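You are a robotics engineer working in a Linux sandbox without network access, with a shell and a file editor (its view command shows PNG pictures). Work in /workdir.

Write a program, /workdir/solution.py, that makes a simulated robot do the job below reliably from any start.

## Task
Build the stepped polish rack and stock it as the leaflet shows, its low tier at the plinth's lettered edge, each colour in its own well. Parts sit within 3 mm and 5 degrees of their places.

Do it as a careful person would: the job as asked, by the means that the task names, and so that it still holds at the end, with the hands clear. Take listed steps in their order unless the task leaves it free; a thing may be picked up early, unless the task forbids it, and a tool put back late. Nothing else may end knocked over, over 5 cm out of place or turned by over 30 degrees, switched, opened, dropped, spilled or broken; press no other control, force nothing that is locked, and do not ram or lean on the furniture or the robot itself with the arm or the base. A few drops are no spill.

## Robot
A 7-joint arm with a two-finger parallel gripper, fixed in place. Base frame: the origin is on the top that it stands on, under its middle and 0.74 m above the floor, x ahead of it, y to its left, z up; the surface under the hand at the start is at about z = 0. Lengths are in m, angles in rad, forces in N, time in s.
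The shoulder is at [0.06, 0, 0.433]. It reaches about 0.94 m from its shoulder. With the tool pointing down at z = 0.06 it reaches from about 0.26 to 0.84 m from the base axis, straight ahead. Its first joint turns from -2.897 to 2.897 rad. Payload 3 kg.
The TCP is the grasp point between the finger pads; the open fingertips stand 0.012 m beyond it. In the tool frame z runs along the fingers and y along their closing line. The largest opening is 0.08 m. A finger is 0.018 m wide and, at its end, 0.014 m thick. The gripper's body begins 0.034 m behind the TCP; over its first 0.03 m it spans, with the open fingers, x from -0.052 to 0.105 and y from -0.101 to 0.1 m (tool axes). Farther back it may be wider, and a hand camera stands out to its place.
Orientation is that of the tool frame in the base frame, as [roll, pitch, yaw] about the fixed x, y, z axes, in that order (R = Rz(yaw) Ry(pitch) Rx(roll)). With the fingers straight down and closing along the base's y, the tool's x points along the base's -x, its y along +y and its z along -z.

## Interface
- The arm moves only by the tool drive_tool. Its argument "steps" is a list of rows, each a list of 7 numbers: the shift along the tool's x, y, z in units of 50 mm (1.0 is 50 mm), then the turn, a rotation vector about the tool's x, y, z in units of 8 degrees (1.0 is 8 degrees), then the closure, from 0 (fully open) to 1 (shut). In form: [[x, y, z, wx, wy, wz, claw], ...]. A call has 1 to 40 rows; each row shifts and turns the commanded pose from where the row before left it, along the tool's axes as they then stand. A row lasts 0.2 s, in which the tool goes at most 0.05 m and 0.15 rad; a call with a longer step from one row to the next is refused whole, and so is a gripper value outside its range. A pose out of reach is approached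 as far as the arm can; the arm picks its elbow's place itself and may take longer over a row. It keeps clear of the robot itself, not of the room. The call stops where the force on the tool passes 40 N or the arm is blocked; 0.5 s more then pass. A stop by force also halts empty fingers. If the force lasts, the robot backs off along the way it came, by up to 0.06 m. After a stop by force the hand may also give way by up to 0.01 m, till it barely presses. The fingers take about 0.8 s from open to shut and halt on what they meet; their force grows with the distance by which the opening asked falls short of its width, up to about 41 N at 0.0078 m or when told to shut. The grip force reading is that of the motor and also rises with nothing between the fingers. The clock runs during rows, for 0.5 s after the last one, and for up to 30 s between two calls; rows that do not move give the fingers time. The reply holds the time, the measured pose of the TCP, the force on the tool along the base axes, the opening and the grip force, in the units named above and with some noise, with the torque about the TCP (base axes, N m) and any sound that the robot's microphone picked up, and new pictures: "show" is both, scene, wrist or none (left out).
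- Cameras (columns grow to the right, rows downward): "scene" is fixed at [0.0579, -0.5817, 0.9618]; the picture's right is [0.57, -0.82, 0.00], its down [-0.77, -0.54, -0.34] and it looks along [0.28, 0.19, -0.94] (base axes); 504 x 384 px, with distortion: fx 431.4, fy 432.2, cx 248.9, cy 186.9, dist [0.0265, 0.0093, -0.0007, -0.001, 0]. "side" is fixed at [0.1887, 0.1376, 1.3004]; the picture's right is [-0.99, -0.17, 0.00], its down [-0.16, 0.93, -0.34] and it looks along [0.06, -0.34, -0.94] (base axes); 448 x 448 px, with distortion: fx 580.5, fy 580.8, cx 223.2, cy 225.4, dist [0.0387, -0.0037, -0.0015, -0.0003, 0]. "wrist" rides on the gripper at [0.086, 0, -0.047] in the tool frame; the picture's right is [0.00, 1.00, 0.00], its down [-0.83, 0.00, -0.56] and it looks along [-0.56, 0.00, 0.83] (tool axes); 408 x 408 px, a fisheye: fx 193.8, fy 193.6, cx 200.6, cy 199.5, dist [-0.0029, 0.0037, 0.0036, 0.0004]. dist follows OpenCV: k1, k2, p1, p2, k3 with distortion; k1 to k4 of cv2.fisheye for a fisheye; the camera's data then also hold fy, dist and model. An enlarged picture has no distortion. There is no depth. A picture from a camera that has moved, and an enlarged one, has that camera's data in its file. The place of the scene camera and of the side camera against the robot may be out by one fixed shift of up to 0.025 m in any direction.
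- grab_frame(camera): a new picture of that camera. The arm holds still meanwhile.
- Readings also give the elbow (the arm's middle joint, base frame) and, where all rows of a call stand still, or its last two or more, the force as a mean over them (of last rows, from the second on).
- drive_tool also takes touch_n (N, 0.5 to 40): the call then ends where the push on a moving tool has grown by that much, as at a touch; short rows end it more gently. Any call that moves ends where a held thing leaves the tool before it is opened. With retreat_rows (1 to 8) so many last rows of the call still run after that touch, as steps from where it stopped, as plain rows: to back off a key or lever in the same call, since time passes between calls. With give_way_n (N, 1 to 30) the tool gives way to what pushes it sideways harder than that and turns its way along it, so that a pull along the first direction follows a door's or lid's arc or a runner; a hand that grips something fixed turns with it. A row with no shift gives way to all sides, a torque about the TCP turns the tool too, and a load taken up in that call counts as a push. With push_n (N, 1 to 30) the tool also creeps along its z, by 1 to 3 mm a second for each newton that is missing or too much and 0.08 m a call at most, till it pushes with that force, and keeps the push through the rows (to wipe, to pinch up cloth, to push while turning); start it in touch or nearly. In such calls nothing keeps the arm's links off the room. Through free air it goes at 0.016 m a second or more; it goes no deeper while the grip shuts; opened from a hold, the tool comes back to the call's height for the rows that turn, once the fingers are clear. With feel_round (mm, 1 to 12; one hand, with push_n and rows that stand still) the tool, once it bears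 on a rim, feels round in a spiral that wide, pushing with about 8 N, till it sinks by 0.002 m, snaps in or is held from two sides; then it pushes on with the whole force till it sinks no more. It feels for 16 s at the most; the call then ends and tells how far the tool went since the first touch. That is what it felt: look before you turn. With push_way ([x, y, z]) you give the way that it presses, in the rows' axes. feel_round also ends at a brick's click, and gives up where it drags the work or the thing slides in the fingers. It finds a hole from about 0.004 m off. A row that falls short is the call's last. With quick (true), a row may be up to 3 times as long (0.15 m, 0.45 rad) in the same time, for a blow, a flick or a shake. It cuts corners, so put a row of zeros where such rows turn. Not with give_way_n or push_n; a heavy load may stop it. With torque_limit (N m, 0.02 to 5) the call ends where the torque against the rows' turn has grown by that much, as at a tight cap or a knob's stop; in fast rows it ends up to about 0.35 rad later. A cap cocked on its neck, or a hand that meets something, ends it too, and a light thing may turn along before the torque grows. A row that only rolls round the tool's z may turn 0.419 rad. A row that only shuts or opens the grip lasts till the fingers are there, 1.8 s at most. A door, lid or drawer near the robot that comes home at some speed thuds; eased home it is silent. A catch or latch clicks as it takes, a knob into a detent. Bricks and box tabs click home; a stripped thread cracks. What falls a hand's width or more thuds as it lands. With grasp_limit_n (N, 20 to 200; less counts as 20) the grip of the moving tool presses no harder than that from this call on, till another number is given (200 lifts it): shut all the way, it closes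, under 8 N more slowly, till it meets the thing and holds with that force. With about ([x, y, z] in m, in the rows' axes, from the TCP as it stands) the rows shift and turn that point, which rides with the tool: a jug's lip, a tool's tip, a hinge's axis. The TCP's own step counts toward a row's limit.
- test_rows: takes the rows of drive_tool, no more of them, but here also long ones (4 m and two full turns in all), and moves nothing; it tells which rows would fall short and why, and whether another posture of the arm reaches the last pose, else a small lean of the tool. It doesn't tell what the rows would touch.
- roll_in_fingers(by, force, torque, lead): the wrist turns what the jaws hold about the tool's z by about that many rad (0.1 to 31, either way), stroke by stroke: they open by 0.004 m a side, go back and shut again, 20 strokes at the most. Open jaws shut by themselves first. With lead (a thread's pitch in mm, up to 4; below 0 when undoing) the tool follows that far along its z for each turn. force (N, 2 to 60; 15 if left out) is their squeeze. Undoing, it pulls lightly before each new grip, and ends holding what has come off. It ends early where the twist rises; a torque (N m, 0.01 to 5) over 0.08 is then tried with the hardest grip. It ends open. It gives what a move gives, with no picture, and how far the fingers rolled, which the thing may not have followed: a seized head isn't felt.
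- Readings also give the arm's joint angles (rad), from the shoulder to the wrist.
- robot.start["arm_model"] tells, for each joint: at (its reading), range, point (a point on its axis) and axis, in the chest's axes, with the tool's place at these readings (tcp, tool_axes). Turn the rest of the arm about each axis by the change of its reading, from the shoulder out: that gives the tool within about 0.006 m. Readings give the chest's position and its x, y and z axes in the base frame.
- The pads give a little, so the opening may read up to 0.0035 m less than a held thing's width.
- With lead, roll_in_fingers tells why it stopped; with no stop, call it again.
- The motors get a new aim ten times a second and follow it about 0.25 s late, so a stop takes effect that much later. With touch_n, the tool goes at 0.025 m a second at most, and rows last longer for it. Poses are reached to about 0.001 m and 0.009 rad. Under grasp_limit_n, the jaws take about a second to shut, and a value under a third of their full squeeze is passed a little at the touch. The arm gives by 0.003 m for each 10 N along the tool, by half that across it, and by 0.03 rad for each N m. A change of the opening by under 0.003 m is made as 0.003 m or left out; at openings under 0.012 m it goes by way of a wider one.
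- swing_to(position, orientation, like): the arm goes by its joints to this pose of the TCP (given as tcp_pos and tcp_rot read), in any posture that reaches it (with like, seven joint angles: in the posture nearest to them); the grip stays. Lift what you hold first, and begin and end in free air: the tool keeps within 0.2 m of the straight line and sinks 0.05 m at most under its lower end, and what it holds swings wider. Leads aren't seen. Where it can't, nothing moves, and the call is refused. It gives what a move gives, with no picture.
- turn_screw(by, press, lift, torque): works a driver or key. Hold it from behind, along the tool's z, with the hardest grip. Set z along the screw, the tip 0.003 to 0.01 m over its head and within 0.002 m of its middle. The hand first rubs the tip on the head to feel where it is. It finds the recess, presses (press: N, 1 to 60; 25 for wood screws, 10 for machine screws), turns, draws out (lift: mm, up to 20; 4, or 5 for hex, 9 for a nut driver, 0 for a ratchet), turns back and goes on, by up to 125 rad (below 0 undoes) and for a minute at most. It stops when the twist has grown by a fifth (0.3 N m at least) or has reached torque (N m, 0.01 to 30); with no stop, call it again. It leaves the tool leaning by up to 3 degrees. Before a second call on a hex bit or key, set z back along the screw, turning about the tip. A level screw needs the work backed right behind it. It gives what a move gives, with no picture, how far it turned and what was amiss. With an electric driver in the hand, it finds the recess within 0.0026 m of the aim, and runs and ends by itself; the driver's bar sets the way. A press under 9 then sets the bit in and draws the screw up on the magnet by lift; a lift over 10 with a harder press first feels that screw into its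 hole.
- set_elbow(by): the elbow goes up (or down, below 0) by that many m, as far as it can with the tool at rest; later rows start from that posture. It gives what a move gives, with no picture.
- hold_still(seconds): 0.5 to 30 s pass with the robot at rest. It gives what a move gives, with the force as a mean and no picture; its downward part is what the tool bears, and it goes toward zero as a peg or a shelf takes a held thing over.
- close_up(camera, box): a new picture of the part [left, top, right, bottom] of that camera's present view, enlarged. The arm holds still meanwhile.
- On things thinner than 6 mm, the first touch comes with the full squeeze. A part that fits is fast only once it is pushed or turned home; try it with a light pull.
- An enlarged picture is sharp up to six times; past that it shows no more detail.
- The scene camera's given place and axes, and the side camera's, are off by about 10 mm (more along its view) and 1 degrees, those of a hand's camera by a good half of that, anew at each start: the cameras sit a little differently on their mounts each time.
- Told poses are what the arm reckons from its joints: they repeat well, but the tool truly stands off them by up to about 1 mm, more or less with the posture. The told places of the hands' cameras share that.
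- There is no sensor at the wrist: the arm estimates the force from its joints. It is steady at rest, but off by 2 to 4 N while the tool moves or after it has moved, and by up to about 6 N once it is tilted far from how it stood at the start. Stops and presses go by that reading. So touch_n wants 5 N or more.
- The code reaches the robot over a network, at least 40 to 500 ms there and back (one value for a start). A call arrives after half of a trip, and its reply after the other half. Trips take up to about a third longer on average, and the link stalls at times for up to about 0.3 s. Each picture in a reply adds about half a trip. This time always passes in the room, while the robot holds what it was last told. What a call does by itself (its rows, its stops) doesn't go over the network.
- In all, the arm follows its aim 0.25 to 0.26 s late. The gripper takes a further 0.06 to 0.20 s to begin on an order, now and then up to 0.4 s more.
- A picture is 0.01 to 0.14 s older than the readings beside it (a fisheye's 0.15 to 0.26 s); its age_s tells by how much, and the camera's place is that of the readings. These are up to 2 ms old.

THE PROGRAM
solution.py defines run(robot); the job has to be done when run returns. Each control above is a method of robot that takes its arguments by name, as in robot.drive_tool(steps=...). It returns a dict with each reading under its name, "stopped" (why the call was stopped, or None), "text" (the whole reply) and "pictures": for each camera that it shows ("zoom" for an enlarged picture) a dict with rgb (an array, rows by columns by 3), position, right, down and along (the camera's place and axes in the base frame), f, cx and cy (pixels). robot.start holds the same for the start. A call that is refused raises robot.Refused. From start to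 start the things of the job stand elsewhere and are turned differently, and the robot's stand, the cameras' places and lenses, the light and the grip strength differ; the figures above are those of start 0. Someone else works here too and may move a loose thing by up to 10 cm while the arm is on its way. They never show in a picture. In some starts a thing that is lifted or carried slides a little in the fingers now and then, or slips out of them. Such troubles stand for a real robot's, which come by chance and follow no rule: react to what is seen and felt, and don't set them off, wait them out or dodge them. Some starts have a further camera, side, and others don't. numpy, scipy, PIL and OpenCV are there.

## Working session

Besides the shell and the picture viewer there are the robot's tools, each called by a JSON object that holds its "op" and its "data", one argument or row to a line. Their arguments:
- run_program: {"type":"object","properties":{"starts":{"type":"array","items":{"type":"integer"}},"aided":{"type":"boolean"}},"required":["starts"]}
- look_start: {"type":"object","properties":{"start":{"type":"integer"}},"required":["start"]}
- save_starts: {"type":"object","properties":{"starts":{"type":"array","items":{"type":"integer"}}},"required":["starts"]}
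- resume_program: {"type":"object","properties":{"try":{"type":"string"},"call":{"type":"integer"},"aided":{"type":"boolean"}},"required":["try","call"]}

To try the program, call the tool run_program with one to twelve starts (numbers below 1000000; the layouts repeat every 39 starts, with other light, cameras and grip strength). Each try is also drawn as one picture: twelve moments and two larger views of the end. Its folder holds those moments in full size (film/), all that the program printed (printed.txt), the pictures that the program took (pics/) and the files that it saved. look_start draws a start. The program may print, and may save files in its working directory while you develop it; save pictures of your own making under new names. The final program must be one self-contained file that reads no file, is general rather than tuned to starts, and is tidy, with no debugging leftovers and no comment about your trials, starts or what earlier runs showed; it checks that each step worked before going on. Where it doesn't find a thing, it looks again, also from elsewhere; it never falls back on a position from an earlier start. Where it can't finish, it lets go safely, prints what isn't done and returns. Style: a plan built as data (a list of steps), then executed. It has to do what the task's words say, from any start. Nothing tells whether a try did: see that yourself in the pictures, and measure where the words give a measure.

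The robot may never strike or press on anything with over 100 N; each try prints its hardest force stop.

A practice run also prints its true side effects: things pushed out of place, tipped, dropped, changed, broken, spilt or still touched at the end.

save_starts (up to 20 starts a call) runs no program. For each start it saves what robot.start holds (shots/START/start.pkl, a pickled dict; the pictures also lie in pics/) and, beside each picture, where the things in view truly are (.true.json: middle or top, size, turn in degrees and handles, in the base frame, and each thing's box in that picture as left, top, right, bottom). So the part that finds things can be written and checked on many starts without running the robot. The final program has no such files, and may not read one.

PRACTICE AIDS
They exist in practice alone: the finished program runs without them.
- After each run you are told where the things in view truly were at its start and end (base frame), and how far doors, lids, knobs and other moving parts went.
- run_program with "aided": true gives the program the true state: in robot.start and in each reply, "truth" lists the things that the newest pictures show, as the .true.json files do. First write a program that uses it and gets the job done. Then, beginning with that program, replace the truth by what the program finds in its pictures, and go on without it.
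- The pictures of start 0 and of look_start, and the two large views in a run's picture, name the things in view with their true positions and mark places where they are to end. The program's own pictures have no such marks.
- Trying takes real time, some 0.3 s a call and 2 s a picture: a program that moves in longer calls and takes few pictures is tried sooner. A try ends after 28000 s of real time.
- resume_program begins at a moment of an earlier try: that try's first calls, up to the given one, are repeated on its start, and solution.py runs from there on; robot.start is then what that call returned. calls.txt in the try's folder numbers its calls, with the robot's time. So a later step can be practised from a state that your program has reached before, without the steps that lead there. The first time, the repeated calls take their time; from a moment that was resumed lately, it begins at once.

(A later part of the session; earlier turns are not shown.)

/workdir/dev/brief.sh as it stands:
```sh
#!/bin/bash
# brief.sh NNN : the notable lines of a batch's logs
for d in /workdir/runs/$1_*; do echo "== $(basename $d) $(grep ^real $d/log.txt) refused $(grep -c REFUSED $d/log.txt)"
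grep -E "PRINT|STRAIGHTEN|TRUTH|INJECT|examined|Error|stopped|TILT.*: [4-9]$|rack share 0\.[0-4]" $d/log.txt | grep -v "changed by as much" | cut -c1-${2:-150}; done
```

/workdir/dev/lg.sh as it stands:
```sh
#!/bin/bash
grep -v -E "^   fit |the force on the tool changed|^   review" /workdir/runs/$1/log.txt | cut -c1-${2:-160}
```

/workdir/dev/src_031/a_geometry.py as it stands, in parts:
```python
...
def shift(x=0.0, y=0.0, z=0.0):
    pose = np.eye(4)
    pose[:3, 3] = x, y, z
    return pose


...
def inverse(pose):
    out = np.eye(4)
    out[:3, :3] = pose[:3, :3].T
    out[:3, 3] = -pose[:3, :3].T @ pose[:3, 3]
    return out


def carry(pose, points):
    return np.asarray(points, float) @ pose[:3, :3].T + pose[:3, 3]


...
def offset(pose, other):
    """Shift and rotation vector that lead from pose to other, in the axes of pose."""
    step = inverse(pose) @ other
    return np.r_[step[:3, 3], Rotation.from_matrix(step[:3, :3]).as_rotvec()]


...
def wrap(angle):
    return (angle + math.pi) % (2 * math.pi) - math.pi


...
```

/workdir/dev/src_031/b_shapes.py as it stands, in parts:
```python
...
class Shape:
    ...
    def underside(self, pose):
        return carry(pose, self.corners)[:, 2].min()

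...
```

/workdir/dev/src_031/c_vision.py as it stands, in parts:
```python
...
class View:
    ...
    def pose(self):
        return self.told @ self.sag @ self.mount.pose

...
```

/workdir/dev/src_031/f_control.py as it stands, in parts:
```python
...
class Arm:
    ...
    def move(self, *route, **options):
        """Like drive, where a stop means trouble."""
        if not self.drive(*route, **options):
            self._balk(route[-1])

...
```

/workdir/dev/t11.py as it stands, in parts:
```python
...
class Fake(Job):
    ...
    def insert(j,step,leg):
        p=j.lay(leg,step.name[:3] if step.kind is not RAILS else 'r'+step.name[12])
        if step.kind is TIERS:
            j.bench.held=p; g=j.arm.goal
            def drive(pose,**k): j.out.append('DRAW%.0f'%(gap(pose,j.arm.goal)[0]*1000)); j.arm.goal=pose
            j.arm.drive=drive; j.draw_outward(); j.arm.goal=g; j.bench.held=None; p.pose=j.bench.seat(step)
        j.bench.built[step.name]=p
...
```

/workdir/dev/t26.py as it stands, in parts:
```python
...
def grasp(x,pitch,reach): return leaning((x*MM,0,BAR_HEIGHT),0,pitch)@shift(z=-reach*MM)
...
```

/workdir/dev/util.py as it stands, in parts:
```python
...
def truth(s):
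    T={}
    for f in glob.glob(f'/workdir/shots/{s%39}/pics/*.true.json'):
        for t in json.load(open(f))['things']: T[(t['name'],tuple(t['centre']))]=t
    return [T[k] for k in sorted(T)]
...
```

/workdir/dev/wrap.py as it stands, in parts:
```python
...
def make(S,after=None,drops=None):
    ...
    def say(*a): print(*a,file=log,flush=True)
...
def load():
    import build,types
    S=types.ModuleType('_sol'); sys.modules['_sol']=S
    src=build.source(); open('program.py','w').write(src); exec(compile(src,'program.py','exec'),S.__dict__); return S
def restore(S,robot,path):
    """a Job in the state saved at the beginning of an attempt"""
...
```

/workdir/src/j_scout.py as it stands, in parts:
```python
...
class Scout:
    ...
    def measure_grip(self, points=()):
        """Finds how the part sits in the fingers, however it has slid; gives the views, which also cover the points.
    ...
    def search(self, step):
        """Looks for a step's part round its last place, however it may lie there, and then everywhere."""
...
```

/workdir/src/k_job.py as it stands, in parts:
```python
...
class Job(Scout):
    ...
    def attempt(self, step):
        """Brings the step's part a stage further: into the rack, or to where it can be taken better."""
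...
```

{"op": "run_program", "data": {
  "starts": [101,106,109,110,111],
  "aided": true
}}

```text
start 101: the program ran to its end; ended at 833 s after 526 calls; force stops 0; side effects: none; picture: runs/033_start101/film.png
truly, at the start (base frame, m): rack plinth middle [0.32, -0.12, 0.01], turned 157.0 degrees; stepped side middle [0.384, 0.153, 0.066], turned 175.0 degrees; stepped side middle [0.433, 0.149, 0.066], turned 175.0 degrees; rack tier middle [0.182, 0.17, 0.016], turned -95.0 degrees; guard rail middle [0.38, -0.38, 0.026], turned -90.0 degrees; gel polish middle [0.091, -0.368, 0.034], turned 94.0 degrees; gel polish middle [0.323, -0.446, 0.042], turned -90.0 degrees; gel polish middle [0.255, -0.33, 0.042], turned -63.0 degrees; rack tier middle [0.256, 0.164, 0.016], turned -95.0 degrees; guard rail middle [0.415, -0.38, 0.026], turned -90.0 degrees; gel polish middle [0.255, -0.467, 0.042], turned -144.0 degrees; gel polish middle [0.188, -0.31, 0.042], turned -23.0 degrees; gel polish middle [0.34, -0.403, 0.042], turned -176.0 degrees; rack tier middle [0.33, 0.158, 0.016], turned -95.0 degrees; guard rail middle [0.45, -0.38, 0.026], turned -90.0 degrees; gel polish middle [0.265, -0.38, 0.042], turned -90.0 degrees
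truly, at the end (base frame, m): rack plinth middle [0.32, -0.12, 0.01], turned 157.0 degrees; stepped side middle [0.242, -0.087, 0.065], turned 157.0 degrees; stepped side middle [0.399, -0.153, 0.065], turned 157.0 degrees; rack tier middle [0.301, -0.167, 0.118], turned 157.0 degrees; guard rail middle [0.328, -0.105, 0.098], turned 157.0 degrees; gel polish middle [0.382, -0.097, 0.079], turned -107.0 degrees; gel polish middle [0.339, -0.079, 0.079], turned 126.0 degrees; gel polish middle [0.296, -0.06, 0.079], turned 56.0 degrees; rack tier middle [0.34, -0.074, 0.049], turned 157.0 degrees; guard rail middle [0.346, -0.06, 0.063], turned -23.0 degrees; gel polish middle [0.363, -0.142, 0.114], turned 166.0 degrees; gel polish middle [0.32, -0.124, 0.114], turned -44.0 degrees; gel polish middle [0.276, -0.105, 0.114], turned -21.0 degrees; rack tier middle [0.321, -0.12, 0.084], turned 157.0 degrees; guard rail middle [0.308, -0.152, 0.133], turned 157.0 degrees; gel polish middle [0.344, -0.188, 0.149], turned -22.0 degrees
The rack is built and stocked.

start 106: the program ran to its end; ended at 774 s after 542 calls; force stops 0; side effects: none; picture: runs/033_start106/film.png
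truly, at the start (base frame, m): rack plinth middle [0.279, 0.227, 0.01], turned -52.0 degrees; stepped side middle [0.105, 0.466, 0.066], turned -135.0 degrees; stepped side middle [0.141, 0.501, 0.066], turned -135.0 degrees; rack tier middle [-0.039, 0.324, 0.016], turned -45.0 degrees; guard rail middle [0.468, 0.061, 0.026], turned -42.0 degrees; gel polish middle [0.323, -0.172, 0.034], turned -180.0 degrees; gel polish middle [0.48, -0.026, 0.042], turned -42.0 degrees; gel polish middle [0.343, 0.019, 0.042], turned -42.0 degrees; rack tier middle [0.014, 0.376, 0.016], turned -45.0 degrees; guard rail middle [0.492, 0.087, 0.026], turned -42.0 degrees; gel polish middle [0.441, -0.069, 0.042], turned -42.0 degrees; gel polish middle [0.248, -0.089, 0.034], turned -86.0 degrees; gel polish middle [0.431, 0.018, 0.042], turned -42.0 degrees; rack tier middle [0.067, 0.428, 0.016], turned -45.0 degrees; guard rail middle [0.515, 0.113, 0.026], turned -42.0 degrees; gel polish middle [0.392, -0.025, 0.042], turned -42.0 degrees
truly, at the end (base frame, m): rack plinth middle [0.279, 0.227, 0.01], turned -52.0 degrees; stepped side middle [0.331, 0.16, 0.065], turned -52.0 degrees; stepped side middle [0.226, 0.293, 0.065], turned -52.0 degrees; rack tier middle [0.278, 0.227, 0.084], turned -51.0 degrees; guard rail middle [0.265, 0.216, 0.098], turned -51.0 degrees; gel polish middle [0.213, 0.236, 0.079], turned -77.0 degrees; gel polish middle [0.242, 0.199, 0.079], turned 9.0 degrees; gel polish middle [0.271, 0.161, 0.079], turned -2.0 degrees; rack tier middle [0.239, 0.196, 0.049], turned -51.0 degrees; guard rail middle [0.226, 0.186, 0.063], turned 129.0 degrees; gel polish middle [0.251, 0.266, 0.114], turned 43.0 degrees; gel polish middle [0.281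, 0.229, 0.114], turned 1.0 degrees; gel polish middle [0.311, 0.193, 0.114], turned -4.0 degrees; rack tier middle [0.317, 0.258, 0.118], turned -51.0 degrees; guard rail middle [0.304, 0.248, 0.133], turned -51.0 degrees; gel polish middle [0.291, 0.297, 0.149], turned -18.0 degrees
The rack is built and stocked.

start 109: the program ran to its end; ended at 1117 s after 767 calls; force stops 0; side effects: none; picture: runs/033_start109/film.png
truly, at the start (base frame, m): rack plinth middle [0.327, -0.293, 0.01], turned -89.0 degrees; stepped side middle [0.395, -0.003, 0.066], turned 177.0 degrees; stepped side middle [0.445, -0.005, 0.066], turned 177.0 degrees; rack tier middle [0.194, 0.009, 0.016], turned -93.0 degrees; guard rail middle [0.38, -0.53, 0.026], turned -90.0 degrees; gel polish middle [0.041, -0.527, 0.034], turned -37.0 degrees; gel polish middle [0.324, -0.62, 0.042], turned 18.0 degrees; gel polish middle [0.265, -0.464, 0.042], turned -90.0 degrees; rack tier middle [0.268, 0.004, 0.016], turned -93.0 degrees; guard rail middle [0.415, -0.53, 0.026], turned -90.0 degrees; gel polish middle [0.234, -0.577, 0.042], turned -153.0 degrees; gel polish middle [0.142, -0.477, 0.034], turned 60.0 degrees; gel polish middle [0.323, -0.53, 0.042], turned -90.0 degrees; rack tier middle [0.341, 0.0, 0.016], turned -93.0 degrees; guard rail middle [0.45, -0.53, 0.026], turned -90.0 degrees; gel polish middle [0.265, -0.53, 0.042], turned -90.0 degrees
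truly, at the end (base frame, m): rack plinth middle [0.328, -0.293, 0.01], turned -89.0 degrees; stepped side middle [0.326, -0.208, 0.065], turned -89.0 degrees; stepped side middle [0.329, -0.378, 0.065], turned -89.0 degrees; rack tier middle [0.378, -0.292, 0.118], turned -88.0 degrees; guard rail middle [0.312, -0.295, 0.098], turned -89.0 degrees; gel polish middle [0.281, -0.247, 0.079], turned 57.0 degrees; gel polish middle [0.282, -0.294, 0.079], turned -40.0 degrees; gel polish middle [0.283, -0.341, 0.079], turned -36.0 degrees; rack tier middle [0.328, -0.294, 0.084], turned -89.0 degrees; guard rail middle [0.262, -0.294, 0.063], turned 91.0 degrees; gel polish middle [0.33, -0.247, 0.114], turned -60.0 degrees; gel polish middle [0.331, -0.294, 0.114], turned 167.0 degrees; gel polish middle [0.332, -0.341, 0.114], turned -45.0 degrees; rack tier middle [0.278, -0.294, 0.049], turned -89.0 degrees; guard rail middle [0.362, -0.293, 0.133], turned -88.0 degrees; gel polish middle [0.38, -0.245, 0.149], turned -26.0 degrees
right side: the part does not go in
red bottle: the part slipped out of the fingers
red bottle: there is no way to take the part as it seems to lie
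red bottle: there is no way to take the part as it seems to lie
yellow bottle: the part slipped out of the fingers
red bottle: the part slipped out of the fingers
The rack is built and stocked.

start 110: the program ran to its end; ended at 757 s after 558 calls; force stops 0; side effects: none; picture: runs/033_start110/film.png
truly, at the start (base frame, m): rack plinth middle [0.34, -0.293, 0.01], turned -90.0 degrees; stepped side middle [0.399, -0.041, 0.066], turned 177.0 degrees; stepped side middle [0.449, -0.044, 0.066], turned 177.0 degrees; rack tier middle [0.197, -0.029, 0.016], turned -93.0 degrees; guard rail middle [0.38, -0.58, 0.026], turned -90.0 degrees; gel polish middle [0.074, -0.499, 0.034], turned 50.0 degrees; gel polish middle [0.323, -0.646, 0.042], turned -90.0 degrees; gel polish middle [0.265, -0.514, 0.042], turned -90.0 degrees; rack tier middle [0.271, -0.033, 0.016], turned -93.0 degrees; guard rail middle [0.415, -0.58, 0.026], turned -90.0 degrees; gel polish middle [0.222, -0.651, 0.042], turned 22.0 degrees; gel polish middle [0.189, -0.513, 0.042], turned 102.0 degrees; gel polish middle [0.323, -0.58, 0.042], turned -90.0 degrees; rack tier middle [0.345, -0.037, 0.016], turned -93.0 degrees; guard rail middle [0.45, -0.58, 0.026], turned -90.0 degrees; gel polish middle [0.265, -0.58, 0.042], turned -90.0 degrees
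truly, at the end (base frame, m): rack plinth middle [0.34, -0.293, 0.01], turned -90.0 degrees; stepped side middle [0.34, -0.208, 0.065], turned -90.0 degrees; stepped side middle [0.34, -0.377, 0.065], turned -90.0 degrees; rack tier middle [0.39, -0.293, 0.118], turned -90.0 degrees; guard rail middle [0.373, -0.293, 0.133], turned -90.0 degrees; gel polish middle [0.293, -0.246, 0.079], turned 4.0 degrees; gel polish middle [0.293, -0.293, 0.079], turned 0.0 degrees; gel polish middle [0.294, -0.34, 0.079], turned -77.0 degrees; rack tier middle [0.339, -0.293, 0.084], turned -90.0 degrees; guard rail middle [0.323, -0.293, 0.098], turned -90.0 degrees; gel polish middle [0.343, -0.245, 0.114], turned 51.0 degrees; gel polish middle [0.342, -0.293, 0.114], turned -150.0 degrees; gel polish middle [0.343, -0.339, 0.114], turned -45.0 degrees; rack tier middle [0.29, -0.293, 0.049], turned -90.0 degrees; guard rail middle [0.273, -0.293, 0.063], turned -90.0 degrees; gel polish middle [0.393, -0.246, 0.149], turned -28.0 degrees
The rack is built and stocked.

start 111: the program ran to its end; ended at 880 s after 656 calls; force stops 0; side effects: none; picture: runs/033_start111/film.png
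truly, at the start (base frame, m): rack plinth middle [0.318, -0.26, 0.01], turned -95.0 degrees; stepped side middle [0.394, 0.004, 0.066], turned -178.0 degrees; stepped side middle [0.444, 0.006, 0.066], turned -178.0 degrees; rack tier middle [0.192, -0.002, 0.016], turned -88.0 degrees; guard rail middle [0.38, -0.53, 0.026], turned -90.0 degrees; gel polish middle [0.207, -0.53, 0.042], turned -90.0 degrees; gel polish middle [0.323, -0.596, 0.042], turned -90.0 degrees; gel polish middle [0.265, -0.464, 0.042], turned -90.0 degrees; rack tier middle [0.266, 0.0, 0.016], turned -88.0 degrees; guard rail middle [0.415, -0.53, 0.026], turned -90.0 degrees; gel polish middle [0.233, -0.621, 0.042], turned -75.0 degrees; gel polish middle [0.125, -0.463, 0.034], turned -3.0 degrees; gel polish middle [0.323, -0.53, 0.042], turned -90.0 degrees; rack tier middle [0.34, 0.002, 0.016], turned -88.0 degrees; guard rail middle [0.45, -0.53, 0.026], turned -90.0 degrees; gel polish middle [0.265, -0.543, 0.042], turned -10.0 degrees
truly, at the end (base frame, m): rack plinth middle [0.318, -0.26, 0.01], turned -95.0 degrees; stepped side middle [0.325, -0.176, 0.065], turned -95.0 degrees; stepped side middle [0.31, -0.345, 0.065], turned -95.0 degrees; rack tier middle [0.367, -0.266, 0.118], turned -95.0 degrees; guard rail middle [0.35, -0.265, 0.133], turned -95.0 degrees; gel polish middle [0.276, -0.21, 0.079], turned 161.0 degrees; gel polish middle [0.272, -0.257, 0.079], turned -3.0 degrees; gel polish middle [0.268, -0.304, 0.079], turned -50.0 degrees; rack tier middle [0.317, -0.261, 0.084], turned -95.0 degrees; guard rail middle [0.301, -0.259, 0.098], turned -95.0 degrees; gel polish middle [0.324, -0.215, 0.114], turned -47.0 degrees; gel polish middle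 [0.321, -0.262, 0.114], turned 97.0 degrees; gel polish middle [0.316, -0.308, 0.114], turned -1.0 degrees; rack tier middle [0.268, -0.256, 0.049], turned -95.0 degrees; guard rail middle [0.252, -0.256, 0.063], turned -95.0 degrees; gel polish middle [0.374, -0.219, 0.149], turned 63.0 degrees
left side: the part does not go in
The rack is built and stocked.
```

```bash
cd /workdir && dev/brief.sh 033; grep -c narrows runs/033*/log.txt; dev/lg.sh 033_start111 170 | sed -n '1,75p'
```

```text
== 033_start101 real 1128 s, cpu 238, rss 731 MB, clock 833, calls 524 refused 2
PRINT The rack is built and stocked.
== 033_start106 real 1063 s, cpu 229, rss 740 MB, clock 774, calls 541 refused 1
PRINT The rack is built and stocked.
== 033_start109 real 1468 s, cpu 278, rss 679 MB, clock 1117, calls 764 refused 3
PRINT right side: the part does not go in
   #395 drive_tool t=571 F=[-0.8, -0.8, 1.0] w=0.0 stopped in row 4: the held thing left the tool; the commanded pose is now the me at [0.0417, -0.526
PRINT red bottle: the part slipped out of the fingers
   TRUTH gel polish [  92. -558.   14.] yaw 59.0 tilt 90 [-0.002, 0.03] nearest known 1 mm
PRINT red bottle: there is no way to take the part as it seems to lie
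   TRUTH gel polish [  92. -558.   14.] yaw 59.0 tilt 90 [-0.002, 0.03] nearest known 1 mm
PRINT red bottle: there is no way to take the part as it seems to lie
   #460 drive_tool t=671 F=[0.1, 0.5, -1.2] w=0.0 stopped in row 1: the held thing left the tool; the commanded pose is now the me at [0.264, -0.4632,
PRINT yellow bottle: the part slipped out of the fingers
   examined [ 262.84 -461.23   42.64] [0. 0. 1.] 0.76 537
   TRUTH gel polish [  92. -558.   14.] yaw 59.0 tilt 90 [-0.002, 0.03] nearest known 1 mm
   #679 drive_tool t=978 F=[-2.1, 1.1, 0.2] w=0.0 stopped in row 7: the held thing left the tool; the commanded pose is now the me at [0.1117, -0.5689
PRINT red bottle: the part slipped out of the fingers
   TRUTH gel polish [ 102. -690.   14.] yaw -112.0 tilt 90 [-0.004, 0.033] nearest known 2 mm
PRINT The rack is built and stocked.
== 033_start110 real 1071 s, cpu 194, rss 688 MB, clock 757, calls 557 refused 1
PRINT The rack is built and stocked.
== 033_start111 real 1232 s, cpu 209, rss 685 MB, clock 880, calls 652 refused 4
PRINT left side: the part does not go in
PRINT The rack is built and stocked.
runs/033_start101/log.txt:0
runs/033_start106/log.txt:1
runs/033_start109/log.txt:0
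runs/033_start110/log.txt:0
runs/033_start111/log.txt:0
STEP left side #0 t=0
lettering {-1: 24.819719854429135, 1: 1.1179229343071309} 0.9975333004440059 missing []
  take #17 t=95 side  [393.51   3.5   66.36] w 10 tool z [-0. -0. -1.] at [ 0. 34. 88.] cost 1.0 0.2 [-0.1   0.13  0.    2.9  -0.01  0.11  1.45]
   confirm [0.43 0.1  0.17] 0.91 
   took w 9.9 F 26.5
   grip slid [  0.73  -0.    -0.45   0.01 -34.38  -0.61] w 9.9 sup 0.85
   rack share 0.98 of 624
   lowered: short 10.7 [0.7, -1.2, 0.7]
   #39 off goal by 1.0 mm 0.007 rad [-0.27 -0.7   0.7 ] [-0.61  0.27 -0.01  2.79 -0.03  0.07 -0.5 ]
   grip slid [  0.77  -0.    -0.76   0.03 -38.59  -0.62] w 9.9 sup 0.83
   rack share 0.97 of 624
   #44 off goal by 1.5 mm 0.003 rad [-1.   -0.51  0.95] [-0.6   0.35  0.05  2.83  0.01 -0.07 -0.47]
   lowered: short 10.0 [1.2, 0.7, -0.2]
   #46 off goal by 0.4 mm 0.011 rad [-0.13 -0.31  0.1 ] [-0.6   0.27 -0.01  2.8  -0.03  0.07 -0.49]
   #47 off goal by 0.3 mm 0.011 rad [-0.21 -0.1   0.1 ] [-0.6   0.27 -0.01  2.8  -0.03  0.07 -0.49]
   grip slid [  0.27  -0.    -0.47   0.09 -30.54  -1.18] w 9.9 sup 0.82
   rack share 0.98 of 626
   lowered: short 10.3 [2.0, 0.4, 1.7]
   grip slid [  0.68  -0.    -0.91   0.06 -38.59  -1.  ] w 9.9 sup 0.80
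   rack share 0.98 of 624
   lowered: short 9.7 [1.0, -0.8, 0.8]
   grip slid [  0.92  -0.    -0.74   0.08 -32.46  -1.27] w 9.9 sup 0.84
   rack share 0.98 of 623
   lowered: short 10.1 [0.8, -1.5, 0.7]
   grip slid [  0.92  -0.    -1.11  -0.01 -45.63  -0.18] w 9.9 sup 0.80
   rack share 0.98 of 624
   lowered: short 9.3 [0.4, -0.2, 2.7]
   grip slid [  1.04  -0.    -1.07  -0.01 -44.36  -0.23] w 9.9 sup 0.81
   rack share 0.98 of 626
   lowered: short 11.5 [0.7, -0.4, 0.5]
   grip slid [  0.7   -0.     0.18   0.07 -52.87  -1.19] w 9.9 sup 0.87
   rack share 0.98 of 624
   #86 off goal by 1.0 mm 0.008 rad [0.6  0.42 0.7 ] [-0.63  0.35  0.08  2.85  0.   -0.11 -0.47]
   lowered: short 12.1 [1.6, -1.1, 1.6]
   grip slid [  0.78  -0.     0.22   0.16 -69.08  -1.84] w 9.9 sup 0.87
   rack share 0.97 of 626
   lowered: short 11.8 [0.8, -0.3, 2.4]
   grip slid [  0.73  -0.     0.24   0.18 -68.9   -2.28] w 9.9 sup 0.89
   rack share 0.98 of 624
   lowered: short 3.6 [0.6, -1.4, 1.5]
   #102 off goal by 1.1 mm 0.006 rad [ 0.39 -0.16 -1.  ] [-0.65  0.27  0.02  2.8  -0.03  0.07 -0.5 ]
PRINT left side: the part does not go in
STEP left side #102 t=228
   grip slid [   0.97   -0.      0.08    0.29 -165.36   -2.25] w 9.9 sup 0.91
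   lowered: short -0.2 [1.5, 0.3, 4.0]
   #112 off goal by 1.2 mm 0.000 rad [0.54 1.01 0.11] [-1.14  0.32  0.37  2.78  0.13 -0.07 -0.83]
STEP left side #112 t=239
  take #112 t=239 side  [ 317.32 -260.61   76.94] w 10 tool z [-0. -0. -1.] at [ 0. 34. 88.] cost 0.1 0.1 [-0.61  0.18 -0.11  2.74  0.08  0.23 -0.7 ]
   confirm [-0.7  -0.76  0.26] 0.84 
   took w 9.9 F 25.7
   grip slid [  0.25  -0.    -0.78   0.09 -27.56  -1.29] w 9.9 sup 0.86
   rack share 0.98 of 622
   lowered: short 10.7 [0.9, -1.1, -0.1]
   grip slid [  0.72  -0.    -1.22   0.03 -43.15  -0.63] w 9.9 sup 0.83
   rack share 0.98 of 624
   lowered: short 9.5 [1.0, 0.7, 1.2]
   grip slid [  0.65  -0.    -1.04   0.01 -38.16  -0.38] w 9.9 sup 0.82
   rack share 0.98 of 623
   #146 off goal by 1.3 mm 0.006 rad [-1.22 -0.01  0.4 ] [-0.58  0.34  0.05  2.83  0.08 -0.07 -0.52]
   lowered: short 11.5 [1.3, -0.8, 1.6]
   #149 off goal by 1.0 mm 0.005 rad [0.87 0.5  0.06] [-0.59  0.27 -0.01  2.8   0.04  0.07 -0.55]
   grip slid [ -0.23   0.    -0.09   0.05 -38.46  -0.8 ] w 9.9 sup 0.87
   rack share 0.98 of 622
   lowered: short 0.3 [1.2, -1.8, 3.1]
   #157 off goal by 1.4 mm 0.009 rad [1.09 0.92 0.16] [-0.61  0.28  0.08  2.85  0.08 -0.03 -0.52]
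   #158 off goal by 1.6 mm 0.008 rad [ 1.1   1.12 -0.14] [-0.62  0.19  0.09  2.88  0.08  0.04 -0.52]
   rack share 0.95 of 275
   seated? left side [-0.47  0.09  0.15 10.88 -2.01 -1.96] 0.83 192
STEP right side #160 t=289
  take #160 t=289 side  [443.32   4.9   66.2 ] w 10 tool z [-0.   -0.17 -0.98] at [ 0. 34. 88.] cost 0.6 0.3 [-0.81  0.27  0.64  2.73  0.06  0.23  1.3 ]
   confirm [ 0.11 -0.07  0.38] 0.93 
   took w 9.9 F 26.4
   grip slid [-0.06 -0.   -1.04 -0.04 -5.68 -0.54] w 9.9 sup 0.91
   rack share 0.88 of 703
   lowered: short 0.0 [1.7, 0.5, 0.7]
```

```bash
cd /workdir && cat > dev/t82.py <<'E'
import re,glob,numpy as np,collections
H=collections.defaultdict(list)
for f in sorted(glob.glob('/workdir/runs/02[2-9]*/log.txt')+glob.glob('/workdir/runs/03*/log.txt')):
    L=open(f).read().split('\n'); step=None; cnt=collections.OrderedDict()
    for l in L:
        if l.startswith('STEP'): step=' '.join(l.split()[1:-2])
        m=re.match(r'   lowered: short (\S+)',l)
        if m: cnt.setdefault(step,[]).append(float(m.group(1)))
    for s,v in cnt.items():
        k='side' if 'side' in s else 'rail' if 'rail' in s else 'tier' if 'tier' in s else 'bottle'
        n=sum(x>4.5 for x in v); H[k].append(n)
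        if n>=3: print(f.split('/')[3],s,v)
for k in H: print(k,sorted(collections.Counter(H[k]).items()))
E
python3 dev/t82.py | cut -c1-200; dev/lg.sh 033_start109 170 | sed -n '12,75p' | grep -v "rack share"
```

```text
023_start74 rail of the top tier [11.0, 10.9, 12.6, 13.0, 10.9, -2.6]
023_start84 rail of the top tier [10.5, 12.1, 11.5, 12.0, -3.7, -5.9, -5.0, 13.2, 13.2, 12.9, 13.2, 13.0, 13.1, -5.5, -0.8]
024_start41 top tier [10.2, 10.8, 12.0, -0.0]
024_start44 rail of the low tier [10.1, 9.7, 9.3, 9.9, 10.1, 10.0, 12.2, 12.6, 12.7, 12.5, 12.5, 11.9, 12.8, 12.9, 12.7, 12.4, 12.6, 12.9, 13.2, 12.9, 12.6, 11.9, 12.9, 0.6, 9.2, 8.4, 10.2, 9.4, 9.4, 
024_start44 rail of the top tier [9.8, 9.9, 9.7, 9.8, 10.8, 9.5, 11.5, 15.2, 13.6, 13.3, 13.4, 13.7, 13.4, 13.3, 13.4, 13.0, 13.0, 12.8, 13.2, 13.0, 12.9, 12.9, 12.9, 13.0, 12.7, 13.1, 13.2, 12.5, 12.
026_start43 rail of the low tier [-4.5, 13.5, 13.6, 14.1, 13.8, 14.0, 16.8, 14.1, 13.5, 12.8, 15.9, -0.7, 10.5, 9.9, 11.0, 8.9, 10.7, 9.6, 11.3, 9.8, 8.5, 11.2, 0.7, 6.9]
028_start55 left side [12.5, 13.0, 12.4, 12.6, 2.4]
028_start55 right side [12.6, 13.7, 13.8, 12.9, 11.6, 13.2, 14.4, 12.0, 1.8]
028_start55 rail of the low tier [11.7, 11.3, 11.2, 4.7]
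028_start55 rail of the middle tier [11.1, 10.8, 10.8, 10.1, 0.0]
028_start55 rail of the top tier [10.8, 10.6, 10.4, -0.4]
033_start109 right side [8.4, 9.3, 8.9, 8.6, 7.0, 9.0, 12.2, 11.0, 11.5, 3.3, 0.2, 0.0]
033_start110 right side [10.8, 9.2, 9.9, 0.5]
033_start111 left side [10.7, 10.0, 10.3, 9.7, 10.1, 9.3, 11.5, 12.1, 11.8, 3.6, -0.2, 10.7, 9.5, 11.5, 0.3]
side [(0, 74), (1, 7), (3, 1), (4, 1), (8, 1), (9, 1), (12, 1)]
tier [(0, 106), (1, 5), (2, 2), (3, 1)]
rail [(0, 90), (1, 7), (2, 1), (3, 1), (4, 2), (5, 1), (10, 1), (21, 1), (39, 1), (45, 1)]
bottle [(0, 273), (1, 1), (2, 1)]
   seated? left side [-0.15  0.09  0.25  3.47 -2.76 -0.81] 0.77 192
STEP right side #45 t=161
  take #45 t=161 side  [444.6   -5.24  66.14] w 10 tool z [-0. -0. -1.] at [ 0. 34. 88.] cost 0.4 0.3 [-0.36  0.21  0.2   2.75 -0.23  0.19  1.69]
   #46 off goal by 1.1 mm 0.005 rad [0.69 0.73 0.5 ] [-0.68  0.11  0.07  2.83  0.01  0.19 -0.64]
   confirm [0.1  0.64 0.25] 0.87 
   took w 9.7 F 42.6
   grip slid [  2.28  -0.    -2.11  -0.   -50.51  -0.32] w 9.7 sup 0.83
   lowered: short 8.4 [-0.8, 1.0, -0.6]
   grip slid [  2.    -0.    -1.59  -0.03 -42.    -0.01] w 9.7 sup 0.85
   lowered: short 9.3 [-1.0, 1.2, -1.5]
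   grip slid [  2.12  -0.    -2.     0.01 -49.97  -0.27] w 9.7 sup 0.82
   #80 off goal by 1.1 mm 0.008 rad [-1.    0.47  0.05] [-0.92  0.49  0.03  2.42  0.13  0.2  -1.03]
   lowered: short 8.9 [-1.0, 1.5, 1.7]
   #82 off goal by 1.1 mm 0.005 rad [ 1.1   0.18 -0.28] [-0.8   0.4  -0.04  2.5   0.07  0.24 -0.93]
   grip slid [  2.3   -0.    -1.91  -0.01 -47.21  -0.25] w 9.7 sup 0.84
   lowered: short 8.6 [-0.5, -0.4, -0.7]
   grip slid [  2.73  -0.    -2.84   0.01 -64.15  -0.35] w 9.7 sup 0.80
   lowered: short 7.0 [0.2, 1.5, -0.7]
   #96 off goal by 1.1 mm 0.006 rad [ 0.79  0.37 -0.58] [-0.8   0.4  -0.04  2.5   0.06  0.24 -0.92]
   grip slid [  2.24  -0.    -1.77  -0.02 -42.61  -0.2 ] w 9.7 sup 0.84
   lowered: short 9.0 [-0.6, 0.4, -0.6]
   grip slid [ 1.1  -0.   -0.56  0.04  3.61 -0.64] w 9.7 sup 0.89
   lowered: short 12.2 [-0.4, 0.3, -1.3]
   grip slid [  2.01  -0.    -1.57  -0.01 -39.48  -0.26] w 9.7 sup 0.87
   lowered: short 11.0 [-1.0, 0.9, 0.8]
   grip slid [  1.07  -0.    -0.54   0.11 -38.51  -1.01] w 9.7 sup 0.89
   #122 off goal by 0.6 mm 0.013 rad [0.35 0.44 0.16] [-0.93  0.5   0.04  2.42  0.12  0.2  -1.02]
   lowered: short 11.5 [0.9, 0.7, 1.2]
   grip slid [  1.02  -0.    -0.39   0.05 -32.11  -0.74] w 9.7 sup 0.90
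   lowered: short 3.3 [-0.1, 0.8, 0.4]
PRINT right side: the part does not go in
STEP right side #131 t=264
   #132 off goal by 2.0 mm 0.007 rad [0.98 1.37 1.12] [-0.81  0.37 -0.03  2.51  0.06  0.25 -0.92]
   grip slid [   1.61   -0.     -0.19    0.08 -116.99   -0.99] w 9.7 sup 0.87
   lowered: short 0.2 [-1.4, 0.1, 0.4]
STEP right side #141 t=274
  take #141 t=274 side  [ 327.48 -292.73   76.75] w 10 tool z [-0. -0. -1.] at [ 0. 34. 88.] cost 0.1 0.1 [-0.64  0.23 -0.11  2.65  0.1   0.27 -0.86]
   #142 off goal by 1.1 mm 0.008 rad [0.57 0.69 0.64] [-0.98  0.15  0.22  2.71  0.26  0.21 -1.03]
   confirm [-0.52 -0.1   0.06] 0.88 
   took w 9.7 F 43.0
   grip slid [-0.35 -0.   -0.21 -0.05 -8.52  0.08] w 9.7 sup 0.89
   lowered: short 0.0 [-1.1, 1.7, 0.3]
   #165 off goal by 1.1 mm 0.003 rad [0.49 0.86 0.4 ] [-0.85  0.45 -0.04  2.42  0.08  0.27 -0.98]
   seated? right side [ 0.1   0.24 -0.14 -2.08  0.24  1.16] 0.78 192
STEP low tier #168 t=300
  take #168 t=300 tier  [340.62   0.52  16.42] w 47 tool z [ 0.  0. -1.] at [ 0.  0. 13.] cost 2.9 0.4 [-0.32  0.49  0.03  2.66 -1.97  0.01  0.15]
   #170 off goal by 1.3 mm 0.003 rad [1.3  0.17 0.1 ] [-0.81 -0.03 -0.09  2.42  0.01  0.74 -0.92]
   confirm [ 0.46  0.6  -0.16] 0.99 
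   took w 46.6 F 42.4
   #184 swing_to REFUSED it found no way there; nothing moved from [-0.372, 0.25, -0.161, 2.56, -1.454, -0.202, -0.419] to [-1.064, 0.135, 0.233, 2.771, -0.508, 0.045, -1
   grip slid [-0.39  0.    0.1   1.8  -2.57 -2.47] w 46.6 sup 0.97
```

```bash
cd /workdir && cat > dev/t83.py <<'E'
import re,glob,numpy as np,collections
R=[]
for f in sorted(glob.glob('/workdir/runs/02[2-9]*/log.txt')+glob.glob('/workdir/runs/03*/log.txt')):
    L=open(f).read().split('\n'); kind=None; first=False
    for l in L:
        if l.startswith('  take'): kind=l.split()[3]; first=True; tz=re.search(r'tool z \[(.*?)\]',l).group(1)
        m=re.match(r'   grip slid \[(.*)\] w (\S+) sup (\S+)',l)
        if m: v=np.array(m.group(1).split(),float)
        m=re.match(r'   lowered: short (\S+)',l)
        if m and first and kind=='side': first=False; R.append((v[4],v[0],v[2],v[5],float(m.group(1)),f.split('/')[3],tz))
for r in sorted(R): print('%6.1f %5.1f %5.1f %5.1f short %5.1f %s %s'%r)
E
python3 dev/t83.py | awk '{print}' | head -95 | cut -c1-80 | paste - - | column -t -s$'\t'
```

```text
bash: column: command not found
```

```bash
cd /workdir && python3 dev/t83.py | sed 's/_start/:/; s/short//; s/  */ /g' | cut -c1-62 | paste - - 
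```

```text
 -50.5 2.3 -2.1 -0.3 8.4 033:109 -0. -0. -1.	 -43.5 0.1 -4.4 -1.2 7.3 027:82 -0. 0.17 -0.98
 -42.5 2.4 -3.7 -0.8 -1.2 024:41 -0. -0. -1.	 -36.8 1.9 -2.0 -0.3 0.7 030:50 -0. -0. -1.
 -34.5 2.4 -1.5 -2.1 2.3 030:59 -0. -0. -1.	 -34.4 0.7 -0.5 -0.6 10.7 033:111 -0. -0. -1.
 -33.5 1.6 -5.8 -0.5 5.4 022:14 -0. -0. -1.	 -32.2 1.7 -1.7 -1.7 2.7 027:82 -0. -0. -1.
 -31.8 2.9 -3.8 0.1 0.6 028:108 -0. -0.17 -0.98	 -30.3 1.9 -2.4 -0.9 1.6 031:96 -0. -0. -1.
 -29.3 1.1 -1.6 0.3 9.8 023:51 -0. -0. -1.	 -28.0 0.6 -1.8 -3.4 10.8 033:110 -0. -0. -1.
 -27.6 0.2 -0.8 -1.3 10.7 033:111 -0. -0. -1.	 -26.8 -0.1 -1.1 -1.1 11.1 030:59 -0. 0.17 -0.98
 -26.5 1.7 -2.4 -0.4 0.3 033:101 -0. -0. -1.	 -26.5 0.7 -2.9 -1.5 1.2 028:108 -0. 0.34 -0.94
 -22.4 0.5 -1.8 -1.7 -0.4 023:51 -0. -0. -1.	 -20.3 1.3 -1.7 0.1 0.3 031:101 -0. -0. -1.
 -20.3 1.4 -1.6 0.4 1.5 023:68 -0. -0. -1.	 -20.2 1.4 -1.0 -0.6 0.6 033:101 -0. -0. -1.
 -20.1 0.2 -2.4 -1.3 11.0 033:110 -0. -0. -1.	 -19.9 1.1 -1.2 -2.7 -0.0 027:83 -0. -0. -1.
 -17.5 1.6 -2.4 -0.6 0.0 031:100 -0. -0.17 -0.98	 -16.4 1.6 -1.0 -0.9 -0.3 024:141 -0. -0.17 -0.98
 -15.8 1.1 -1.6 -0.5 -0.4 031:101 -0. -0. -1.	 -15.7 1.7 -1.8 -2.1 0.5 027:60 -0. 0.17 -0.98
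 -15.5 0.3 -0.7 0.6 0.2 033:109 -0. -0. -1.	 -15.2 1.1 -0.7 -0.1 0.7 030:50 -0. -0.17 -0.98
 -12.6 1.2 -1.0 -2.4 1.2 027:60 -0. -0. -1.	 -12.0 1.1 -1.0 -1.9 -0.1 024:123 -0. -0.17 -0.98
 -11.4 0.5 -1.2 -0.9 0.0 030:119 -0. -0. -1.	 -11.3 0.7 -1.6 -2.0 -1.2 022:24 -0. -0.17 -0.98
 -10.7 0.5 -1.5 -4.7 -0.5 030:65 -0. -0. -1.	 -10.5 0.1 -1.2 -1.1 -0.3 023:102 -0. -0. -1.
 -10.4 0.3 -1.5 -0.6 -0.1 028:47 -0. -0. -1.	 -10.0 0.3 -0.8 -0.0 0.1 023:102 -0. -0.17 -0.98
 -9.2 -0.1 -1.0 -0.1 0.9 024:43 -0. 0.17 -0.98	 -9.0 0.0 -1.8 -1.8 -0.5 028:47 -0. -0. -1.
 -8.5 -0.3 -0.2 0.1 0.0 033:109 -0. -0. -1.	 -8.5 -0.1 -1.6 0.5 -0.5 024:44 -0. -0. -1.
 -8.0 0.7 -1.1 -0.3 0.2 031:93 -0. -0. -1.	 -7.9 -0.1 -1.4 -2.9 -0.6 022:1 -0. -0. -1.
 -7.9 -0.1 -1.6 -0.6 -0.2 031:100 -0. -0. -1.	 -7.7 0.1 -0.7 -1.0 0.8 030:85 -0. -0. -1.
 -7.2 0.2 -0.5 -0.3 0.4 028:85 -0. -0. -1.	 -7.2 0.2 -0.9 1.3 -0.1 028:122 -0. -0. -1.
 -6.7 0.3 -1.1 -0.4 -0.2 024:123 -0. -0.17 -0.98	 -6.6 0.6 0.3 -0.6 0.6 024:43 -0. -0. -1.
 -6.5 0.8 -0.9 -0.1 12.1 030:119 -0. -0. -1.	 -6.1 -0.1 -0.2 0.3 0.4 027:69 0. -0.34 -0.94
 -6.0 1.8 -0.5 0.3 -0.4 024:44 -0. -0. -1.	 -5.7 -0.1 -1.0 -0.5 0.0 033:111 -0. -0.17 -0.98
 -5.6 0.7 -1.2 -0.3 -0.8 022:24 -0. -0.17 -0.98	 -5.4 0.2 -0.9 0.6 0.0 031:97 -0. -0. -1.
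 -5.3 -0.1 -0.7 1.1 0.4 023:74 -0. -0.17 -0.98	 -5.2 -0.0 -1.0 1.2 -0.2 022:6 -0. -0.17 -0.98
 -5.2 -0.1 -1.4 -0.1 -0.3 027:129 -0. -0. -1.	 -5.1 0.2 -1.3 -0.9 -0.1 023:66 -0. -0. -1.
 -5.0 -0.2 -0.4 -0.6 0.1 023:74 -0. -0. -1.	 -4.9 2.2 0.7 0.5 12.5 028:55 -0. -0. -1.
 -4.8 1.0 -1.4 -1.0 0.1 033:106 -0. -0.17 -0.98	 -4.5 0.5 -1.6 -0.3 -0.0 023:66 -0. -0. -1.
 -4.2 0.1 -0.9 -2.4 0.6 027:83 -0. -0.17 -0.98	 -4.1 0.1 -1.2 0.9 0.3 023:68 -0. 0.5 -0.87
 -4.0 0.2 -0.8 -1.1 0.3 023:84 -0. -0.17 -0.98	 -3.5 0.3 -0.2 -1.6 0.2 022:17 -0. 0.5 -0.87
 -3.3 -0.4 -1.7 -1.5 0.2 027:129 -0. -0. -1.	 -3.2 0.4 -0.7 -1.3 0.3 031:103 -0. -0. -1.
 -2.8 -0.4 -0.6 -0.6 0.2 030:52 -0. -0. -1.	 -2.8 -0.0 -0.6 1.3 0.4 024:44 -0. -0.17 -0.98
 -2.2 0.2 -0.8 -0.5 0.0 031:97 -0. -0. -1.	 -2.0 0.0 -0.5 -0.0 0.5 023:84 -0. -0.17 -0.98
 -1.9 0.1 -0.4 0.3 0.1 030:52 -0. -0. -1.	 -1.5 0.0 -0.6 -1.8 0.3 031:103 -0. -0. -1.
 -0.8 0.6 -1.4 -1.1 0.5 033:106 -0. -0. -1.	 -0.5 0.2 0.5 -1.5 1.0 024:141 -0. -0.17 -0.98
 0.2 -0.4 -0.5 -1.1 0.5 022:17 -0. -0. -1.	 0.3 -0.1 -1.3 -0.3 0.7 024:41 -0. -0. -1.
 0.4 -0.4 -0.6 -2.8 0.0 022:1 -0. -0. -1.	 1.1 -0.1 -0.1 -0.5 0.9 030:85 -0. -0.17 -0.98
 1.2 -0.3 -0.2 0.2 1.0 028:119 -0. -0. -1.	 1.8 1.8 1.0 0.6 12.6 028:55 -0. -0. -1.
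 1.9 -0.1 -0.2 0.7 0.7 028:122 -0. -0.17 -0.98	 2.6 -0.3 -0.6 -0.5 0.5 028:119 -0. -0. -1.
 3.6 -0.5 -0.1 -0.5 0.9 028:85 -0. -0.17 -0.98	 4.0 -0.8 -0.2 -2.0 0.9 022:14 -0. -0.34 -0.94
 4.6 0.2 -0.0 1.1 0.8 031:93 -0. -0.17 -0.98	 5.1 -0.2 -0.2 -3.5 0.9 030:65 -0. -0. -1.
 5.3 0.1 -0.3 -0.6 1.0 031:96 -0. -0. -1.	
```

```bash
cd /workdir && cat > solution.py <<'E'
import sys,pickle; sys.path.insert(0,'/workdir/dev')
import wrap, numpy as np
def run(robot):
    S=wrap.load()
    def go(r):
        job=wrap.restore(S,r,'/workdir/runs/033_start109/state_0045.pkl')
        lower=S.Job.lower
        def tr(tag):
            T=r.truth['things'] if isinstance(r.truth,dict) else r.truth
            p=job.bench.held; pose=job.arm.pose@S.inverse(job.grasp.pose)
            t=min((t for t in T if t['name']=='stepped side'),key=lambda t:np.linalg.norm(np.array(t['centre'])-S.carry(pose,p.shape.middle)))
            seat=job.bench.seat(job.step)
            S.say('     ',tag,'t=%.1f'%r.clock,'true',{k:t[k] for k in ('centre','tilt','yaw','foot_top_z')},'est mid',S.carry(pose,p.shape.middle)*1000,'under %.1f'%(p.shape.underside(pose)*1000),'vs seat',S.offset(seat,pose)*1000)
        def mylower(job,goal,clearance):
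            arm=job.arm; tr('hover')
            arm.robot.hold_still(seconds=8); job.measure_grip(); tr('waited')
            over=S.shift(z=clearance)@goal
            arm.move(S.shift(z=max(0,arm.goal[2,3]-over[2,3]))@over,over,stride=.008)
            job.measure_grip(); tr('over')
            s=lower(job,goal,clearance); job.measure_grip(); tr('touch')
            return s
        S.Job.lower=mylower; S.PECKS[4:]=[]
        job.step=S.PLAN[1]; job.attempt(job.step)
    wrap.make(S,go)[0](robot)
E
```

```text
(no output)
```

{"op": "resume_program", "data": {
  "try": "033_start109",
  "call": 45,
  "aided": true
}}

```text
start 109: the program ran to its end; ended at 211 s after 45 calls; force stops 0; side effects: none; picture: runs/034_start109/film.png
truly, at the start (base frame, m): rack plinth middle [0.327, -0.293, 0.01], turned -89.0 degrees; stepped side middle [0.395, -0.003, 0.066], turned 177.0 degrees; stepped side middle [0.445, -0.005, 0.066], turned 177.0 degrees; rack tier middle [0.194, 0.009, 0.016], turned -93.0 degrees; guard rail middle [0.38, -0.53, 0.026], turned -90.0 degrees; gel polish middle [0.041, -0.527, 0.034], turned -37.0 degrees; gel polish middle [0.324, -0.62, 0.042], turned 18.0 degrees; gel polish middle [0.265, -0.464, 0.042], turned -90.0 degrees; rack tier middle [0.268, 0.004, 0.016], turned -93.0 degrees; guard rail middle [0.415, -0.53, 0.026], turned -90.0 degrees; gel polish middle [0.234, -0.577, 0.042], turned -153.0 degrees; gel polish middle [0.142, -0.477, 0.034], turned 60.0 degrees; gel polish middle [0.323, -0.53, 0.042], turned -90.0 degrees; rack tier middle [0.341, 0.0, 0.016], turned -93.0 degrees; guard rail middle [0.45, -0.53, 0.026], turned -90.0 degrees; gel polish middle [0.265, -0.53, 0.042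], turned -90.0 degrees
truly, at the end (base frame, m): rack plinth middle [0.328, -0.293, 0.01], turned -89.0 degrees; stepped side middle [0.326, -0.208, 0.065], turned -89.0 degrees; stepped side middle [0.329, -0.378, 0.065], turned -89.0 degrees; rack tier middle [0.194, 0.009, 0.016], turned -93.0 degrees; guard rail middle [0.38, -0.53, 0.026], turned -90.0 degrees; gel polish middle [0.041, -0.527, 0.034], turned -37.0 degrees; gel polish middle [0.324, -0.62, 0.042], turned 18.0 degrees; gel polish middle [0.265, -0.464, 0.042], turned -90.0 degrees; rack tier middle [0.268, 0.004, 0.016], turned -93.0 degrees; guard rail middle [0.415, -0.53, 0.026], turned -90.0 degrees; gel polish middle [0.234, -0.577, 0.042], turned -153.0 degrees; gel polish middle [0.142, -0.477, 0.034], turned 60.0 degrees; gel polish middle [0.323, -0.53, 0.042], turned -90.0 degrees; rack tier middle [0.341, 0.0, 0.016], turned -93.0 degrees; guard rail middle [0.45, -0.53, 0.026], turned -90.0 degrees; gel polish middle [0.265, -0.53, 0.042], turned -90.0 degrees
```

```bash
cd /workdir && dev/lg.sh 034_start109 260 | head -70
```

```text
STEP right side #0 t=0
  take #0 t=0 side  [444.6   -5.24  66.14] w 10 tool z [-0. -0. -1.] at [ 0. 34. 88.] cost 0.4 0.3 [-0.36  0.21  0.2   2.75 -0.23  0.19  1.69]
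   #1 off goal by 1.4 mm 0.005 rad [0.99 0.93 0.19] [-0.68  0.1   0.07  2.83  0.01  0.19 -0.64]
   confirm [0.1  0.74 0.28] 0.90 
   took w 9.7 F 43.0
   grip slid [  0.82   0.    -1.24  -0.08 -30.97   0.3 ] w 9.7 sup 0.88
   rack share 0.91 of 708
      hover t=186.3 true {'centre': [0.328, -0.349, 0.101], 'tilt': 0, 'yaw': -89.0, 'foot_top_z': [0.043, 0.159]} est mid [ 328.33 -347.89  101.33] under 41.2 vs seat [-29.91  -1.76  36.75 -28.97  -0.6   -5.06]
   grip slid [  0.94  -0.    -1.36  -0.03 -32.77  -0.21] w 9.7 sup 0.88
      waited t=196.7 true {'centre': [0.328, -0.348, 0.101], 'tilt': 0, 'yaw': -89.0, 'foot_top_z': [0.043, 0.159]} est mid [ 328.4  -347.77  101.28] under 41.0 vs seat [-30.03  -1.8   36.7  -30.77  -0.54  -5.57]
   grip slid [ 0.01 -0.   -0.79 -0.03 -0.69 -0.41] w 9.7 sup 0.93
      over t=200.3 true {'centre': [0.329, -0.378, 0.081], 'tilt': 2, 'yaw': -89.0, 'foot_top_z': [0.021, 0.141]} est mid [ 328.57 -377.79   81.  ] under 21.0 vs seat [-0.13  1.26 16.42 27.31  1.54 -2.74]
   lowered: short 8.9 [-0.2, 1.3, -1.4]
   grip slid [-0.   -0.   -0.8  -0.01 -1.22 -0.4 ] w 9.7 sup 0.93
      touch t=203.5 true {'centre': [0.328, -0.379, 0.073], 'tilt': 1, 'yaw': -89.0, 'foot_top_z': [0.014, 0.133]} est mid [ 328.14 -378.02   73.3 ] under 13.5 vs seat [ 0.09  0.63  8.71 23.78  1.57 -1.73]
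   grip slid [ 0.   -0.   -0.78 -0.01 -1.21 -0.58] w 9.7 sup 0.93
   is_in False 8.9 [-0.06 -0.06  7.69] [-0.89 -0.28  8.84]
   #42 off goal by 1.5 mm 0.002 rad [-1.01  1.04  0.03] [-0.85  0.42 -0.03  2.44  0.13  0.27 -1.02]
   rack share 0.87 of 359
   seated? right side [ 0.07 -0.06 -0.11 -0.94 -1.4  -4.03] 0.81 192
goal errors (50, 90, 99 %) [[0.5013751615073441, 0.9244413030257818, 1.4321453890362652], [3.3292428873667594, 6.149142120712766, 6.302922414136641]]
real 60 s, cpu 3, rss 100 MB, clock 211, calls 45
```

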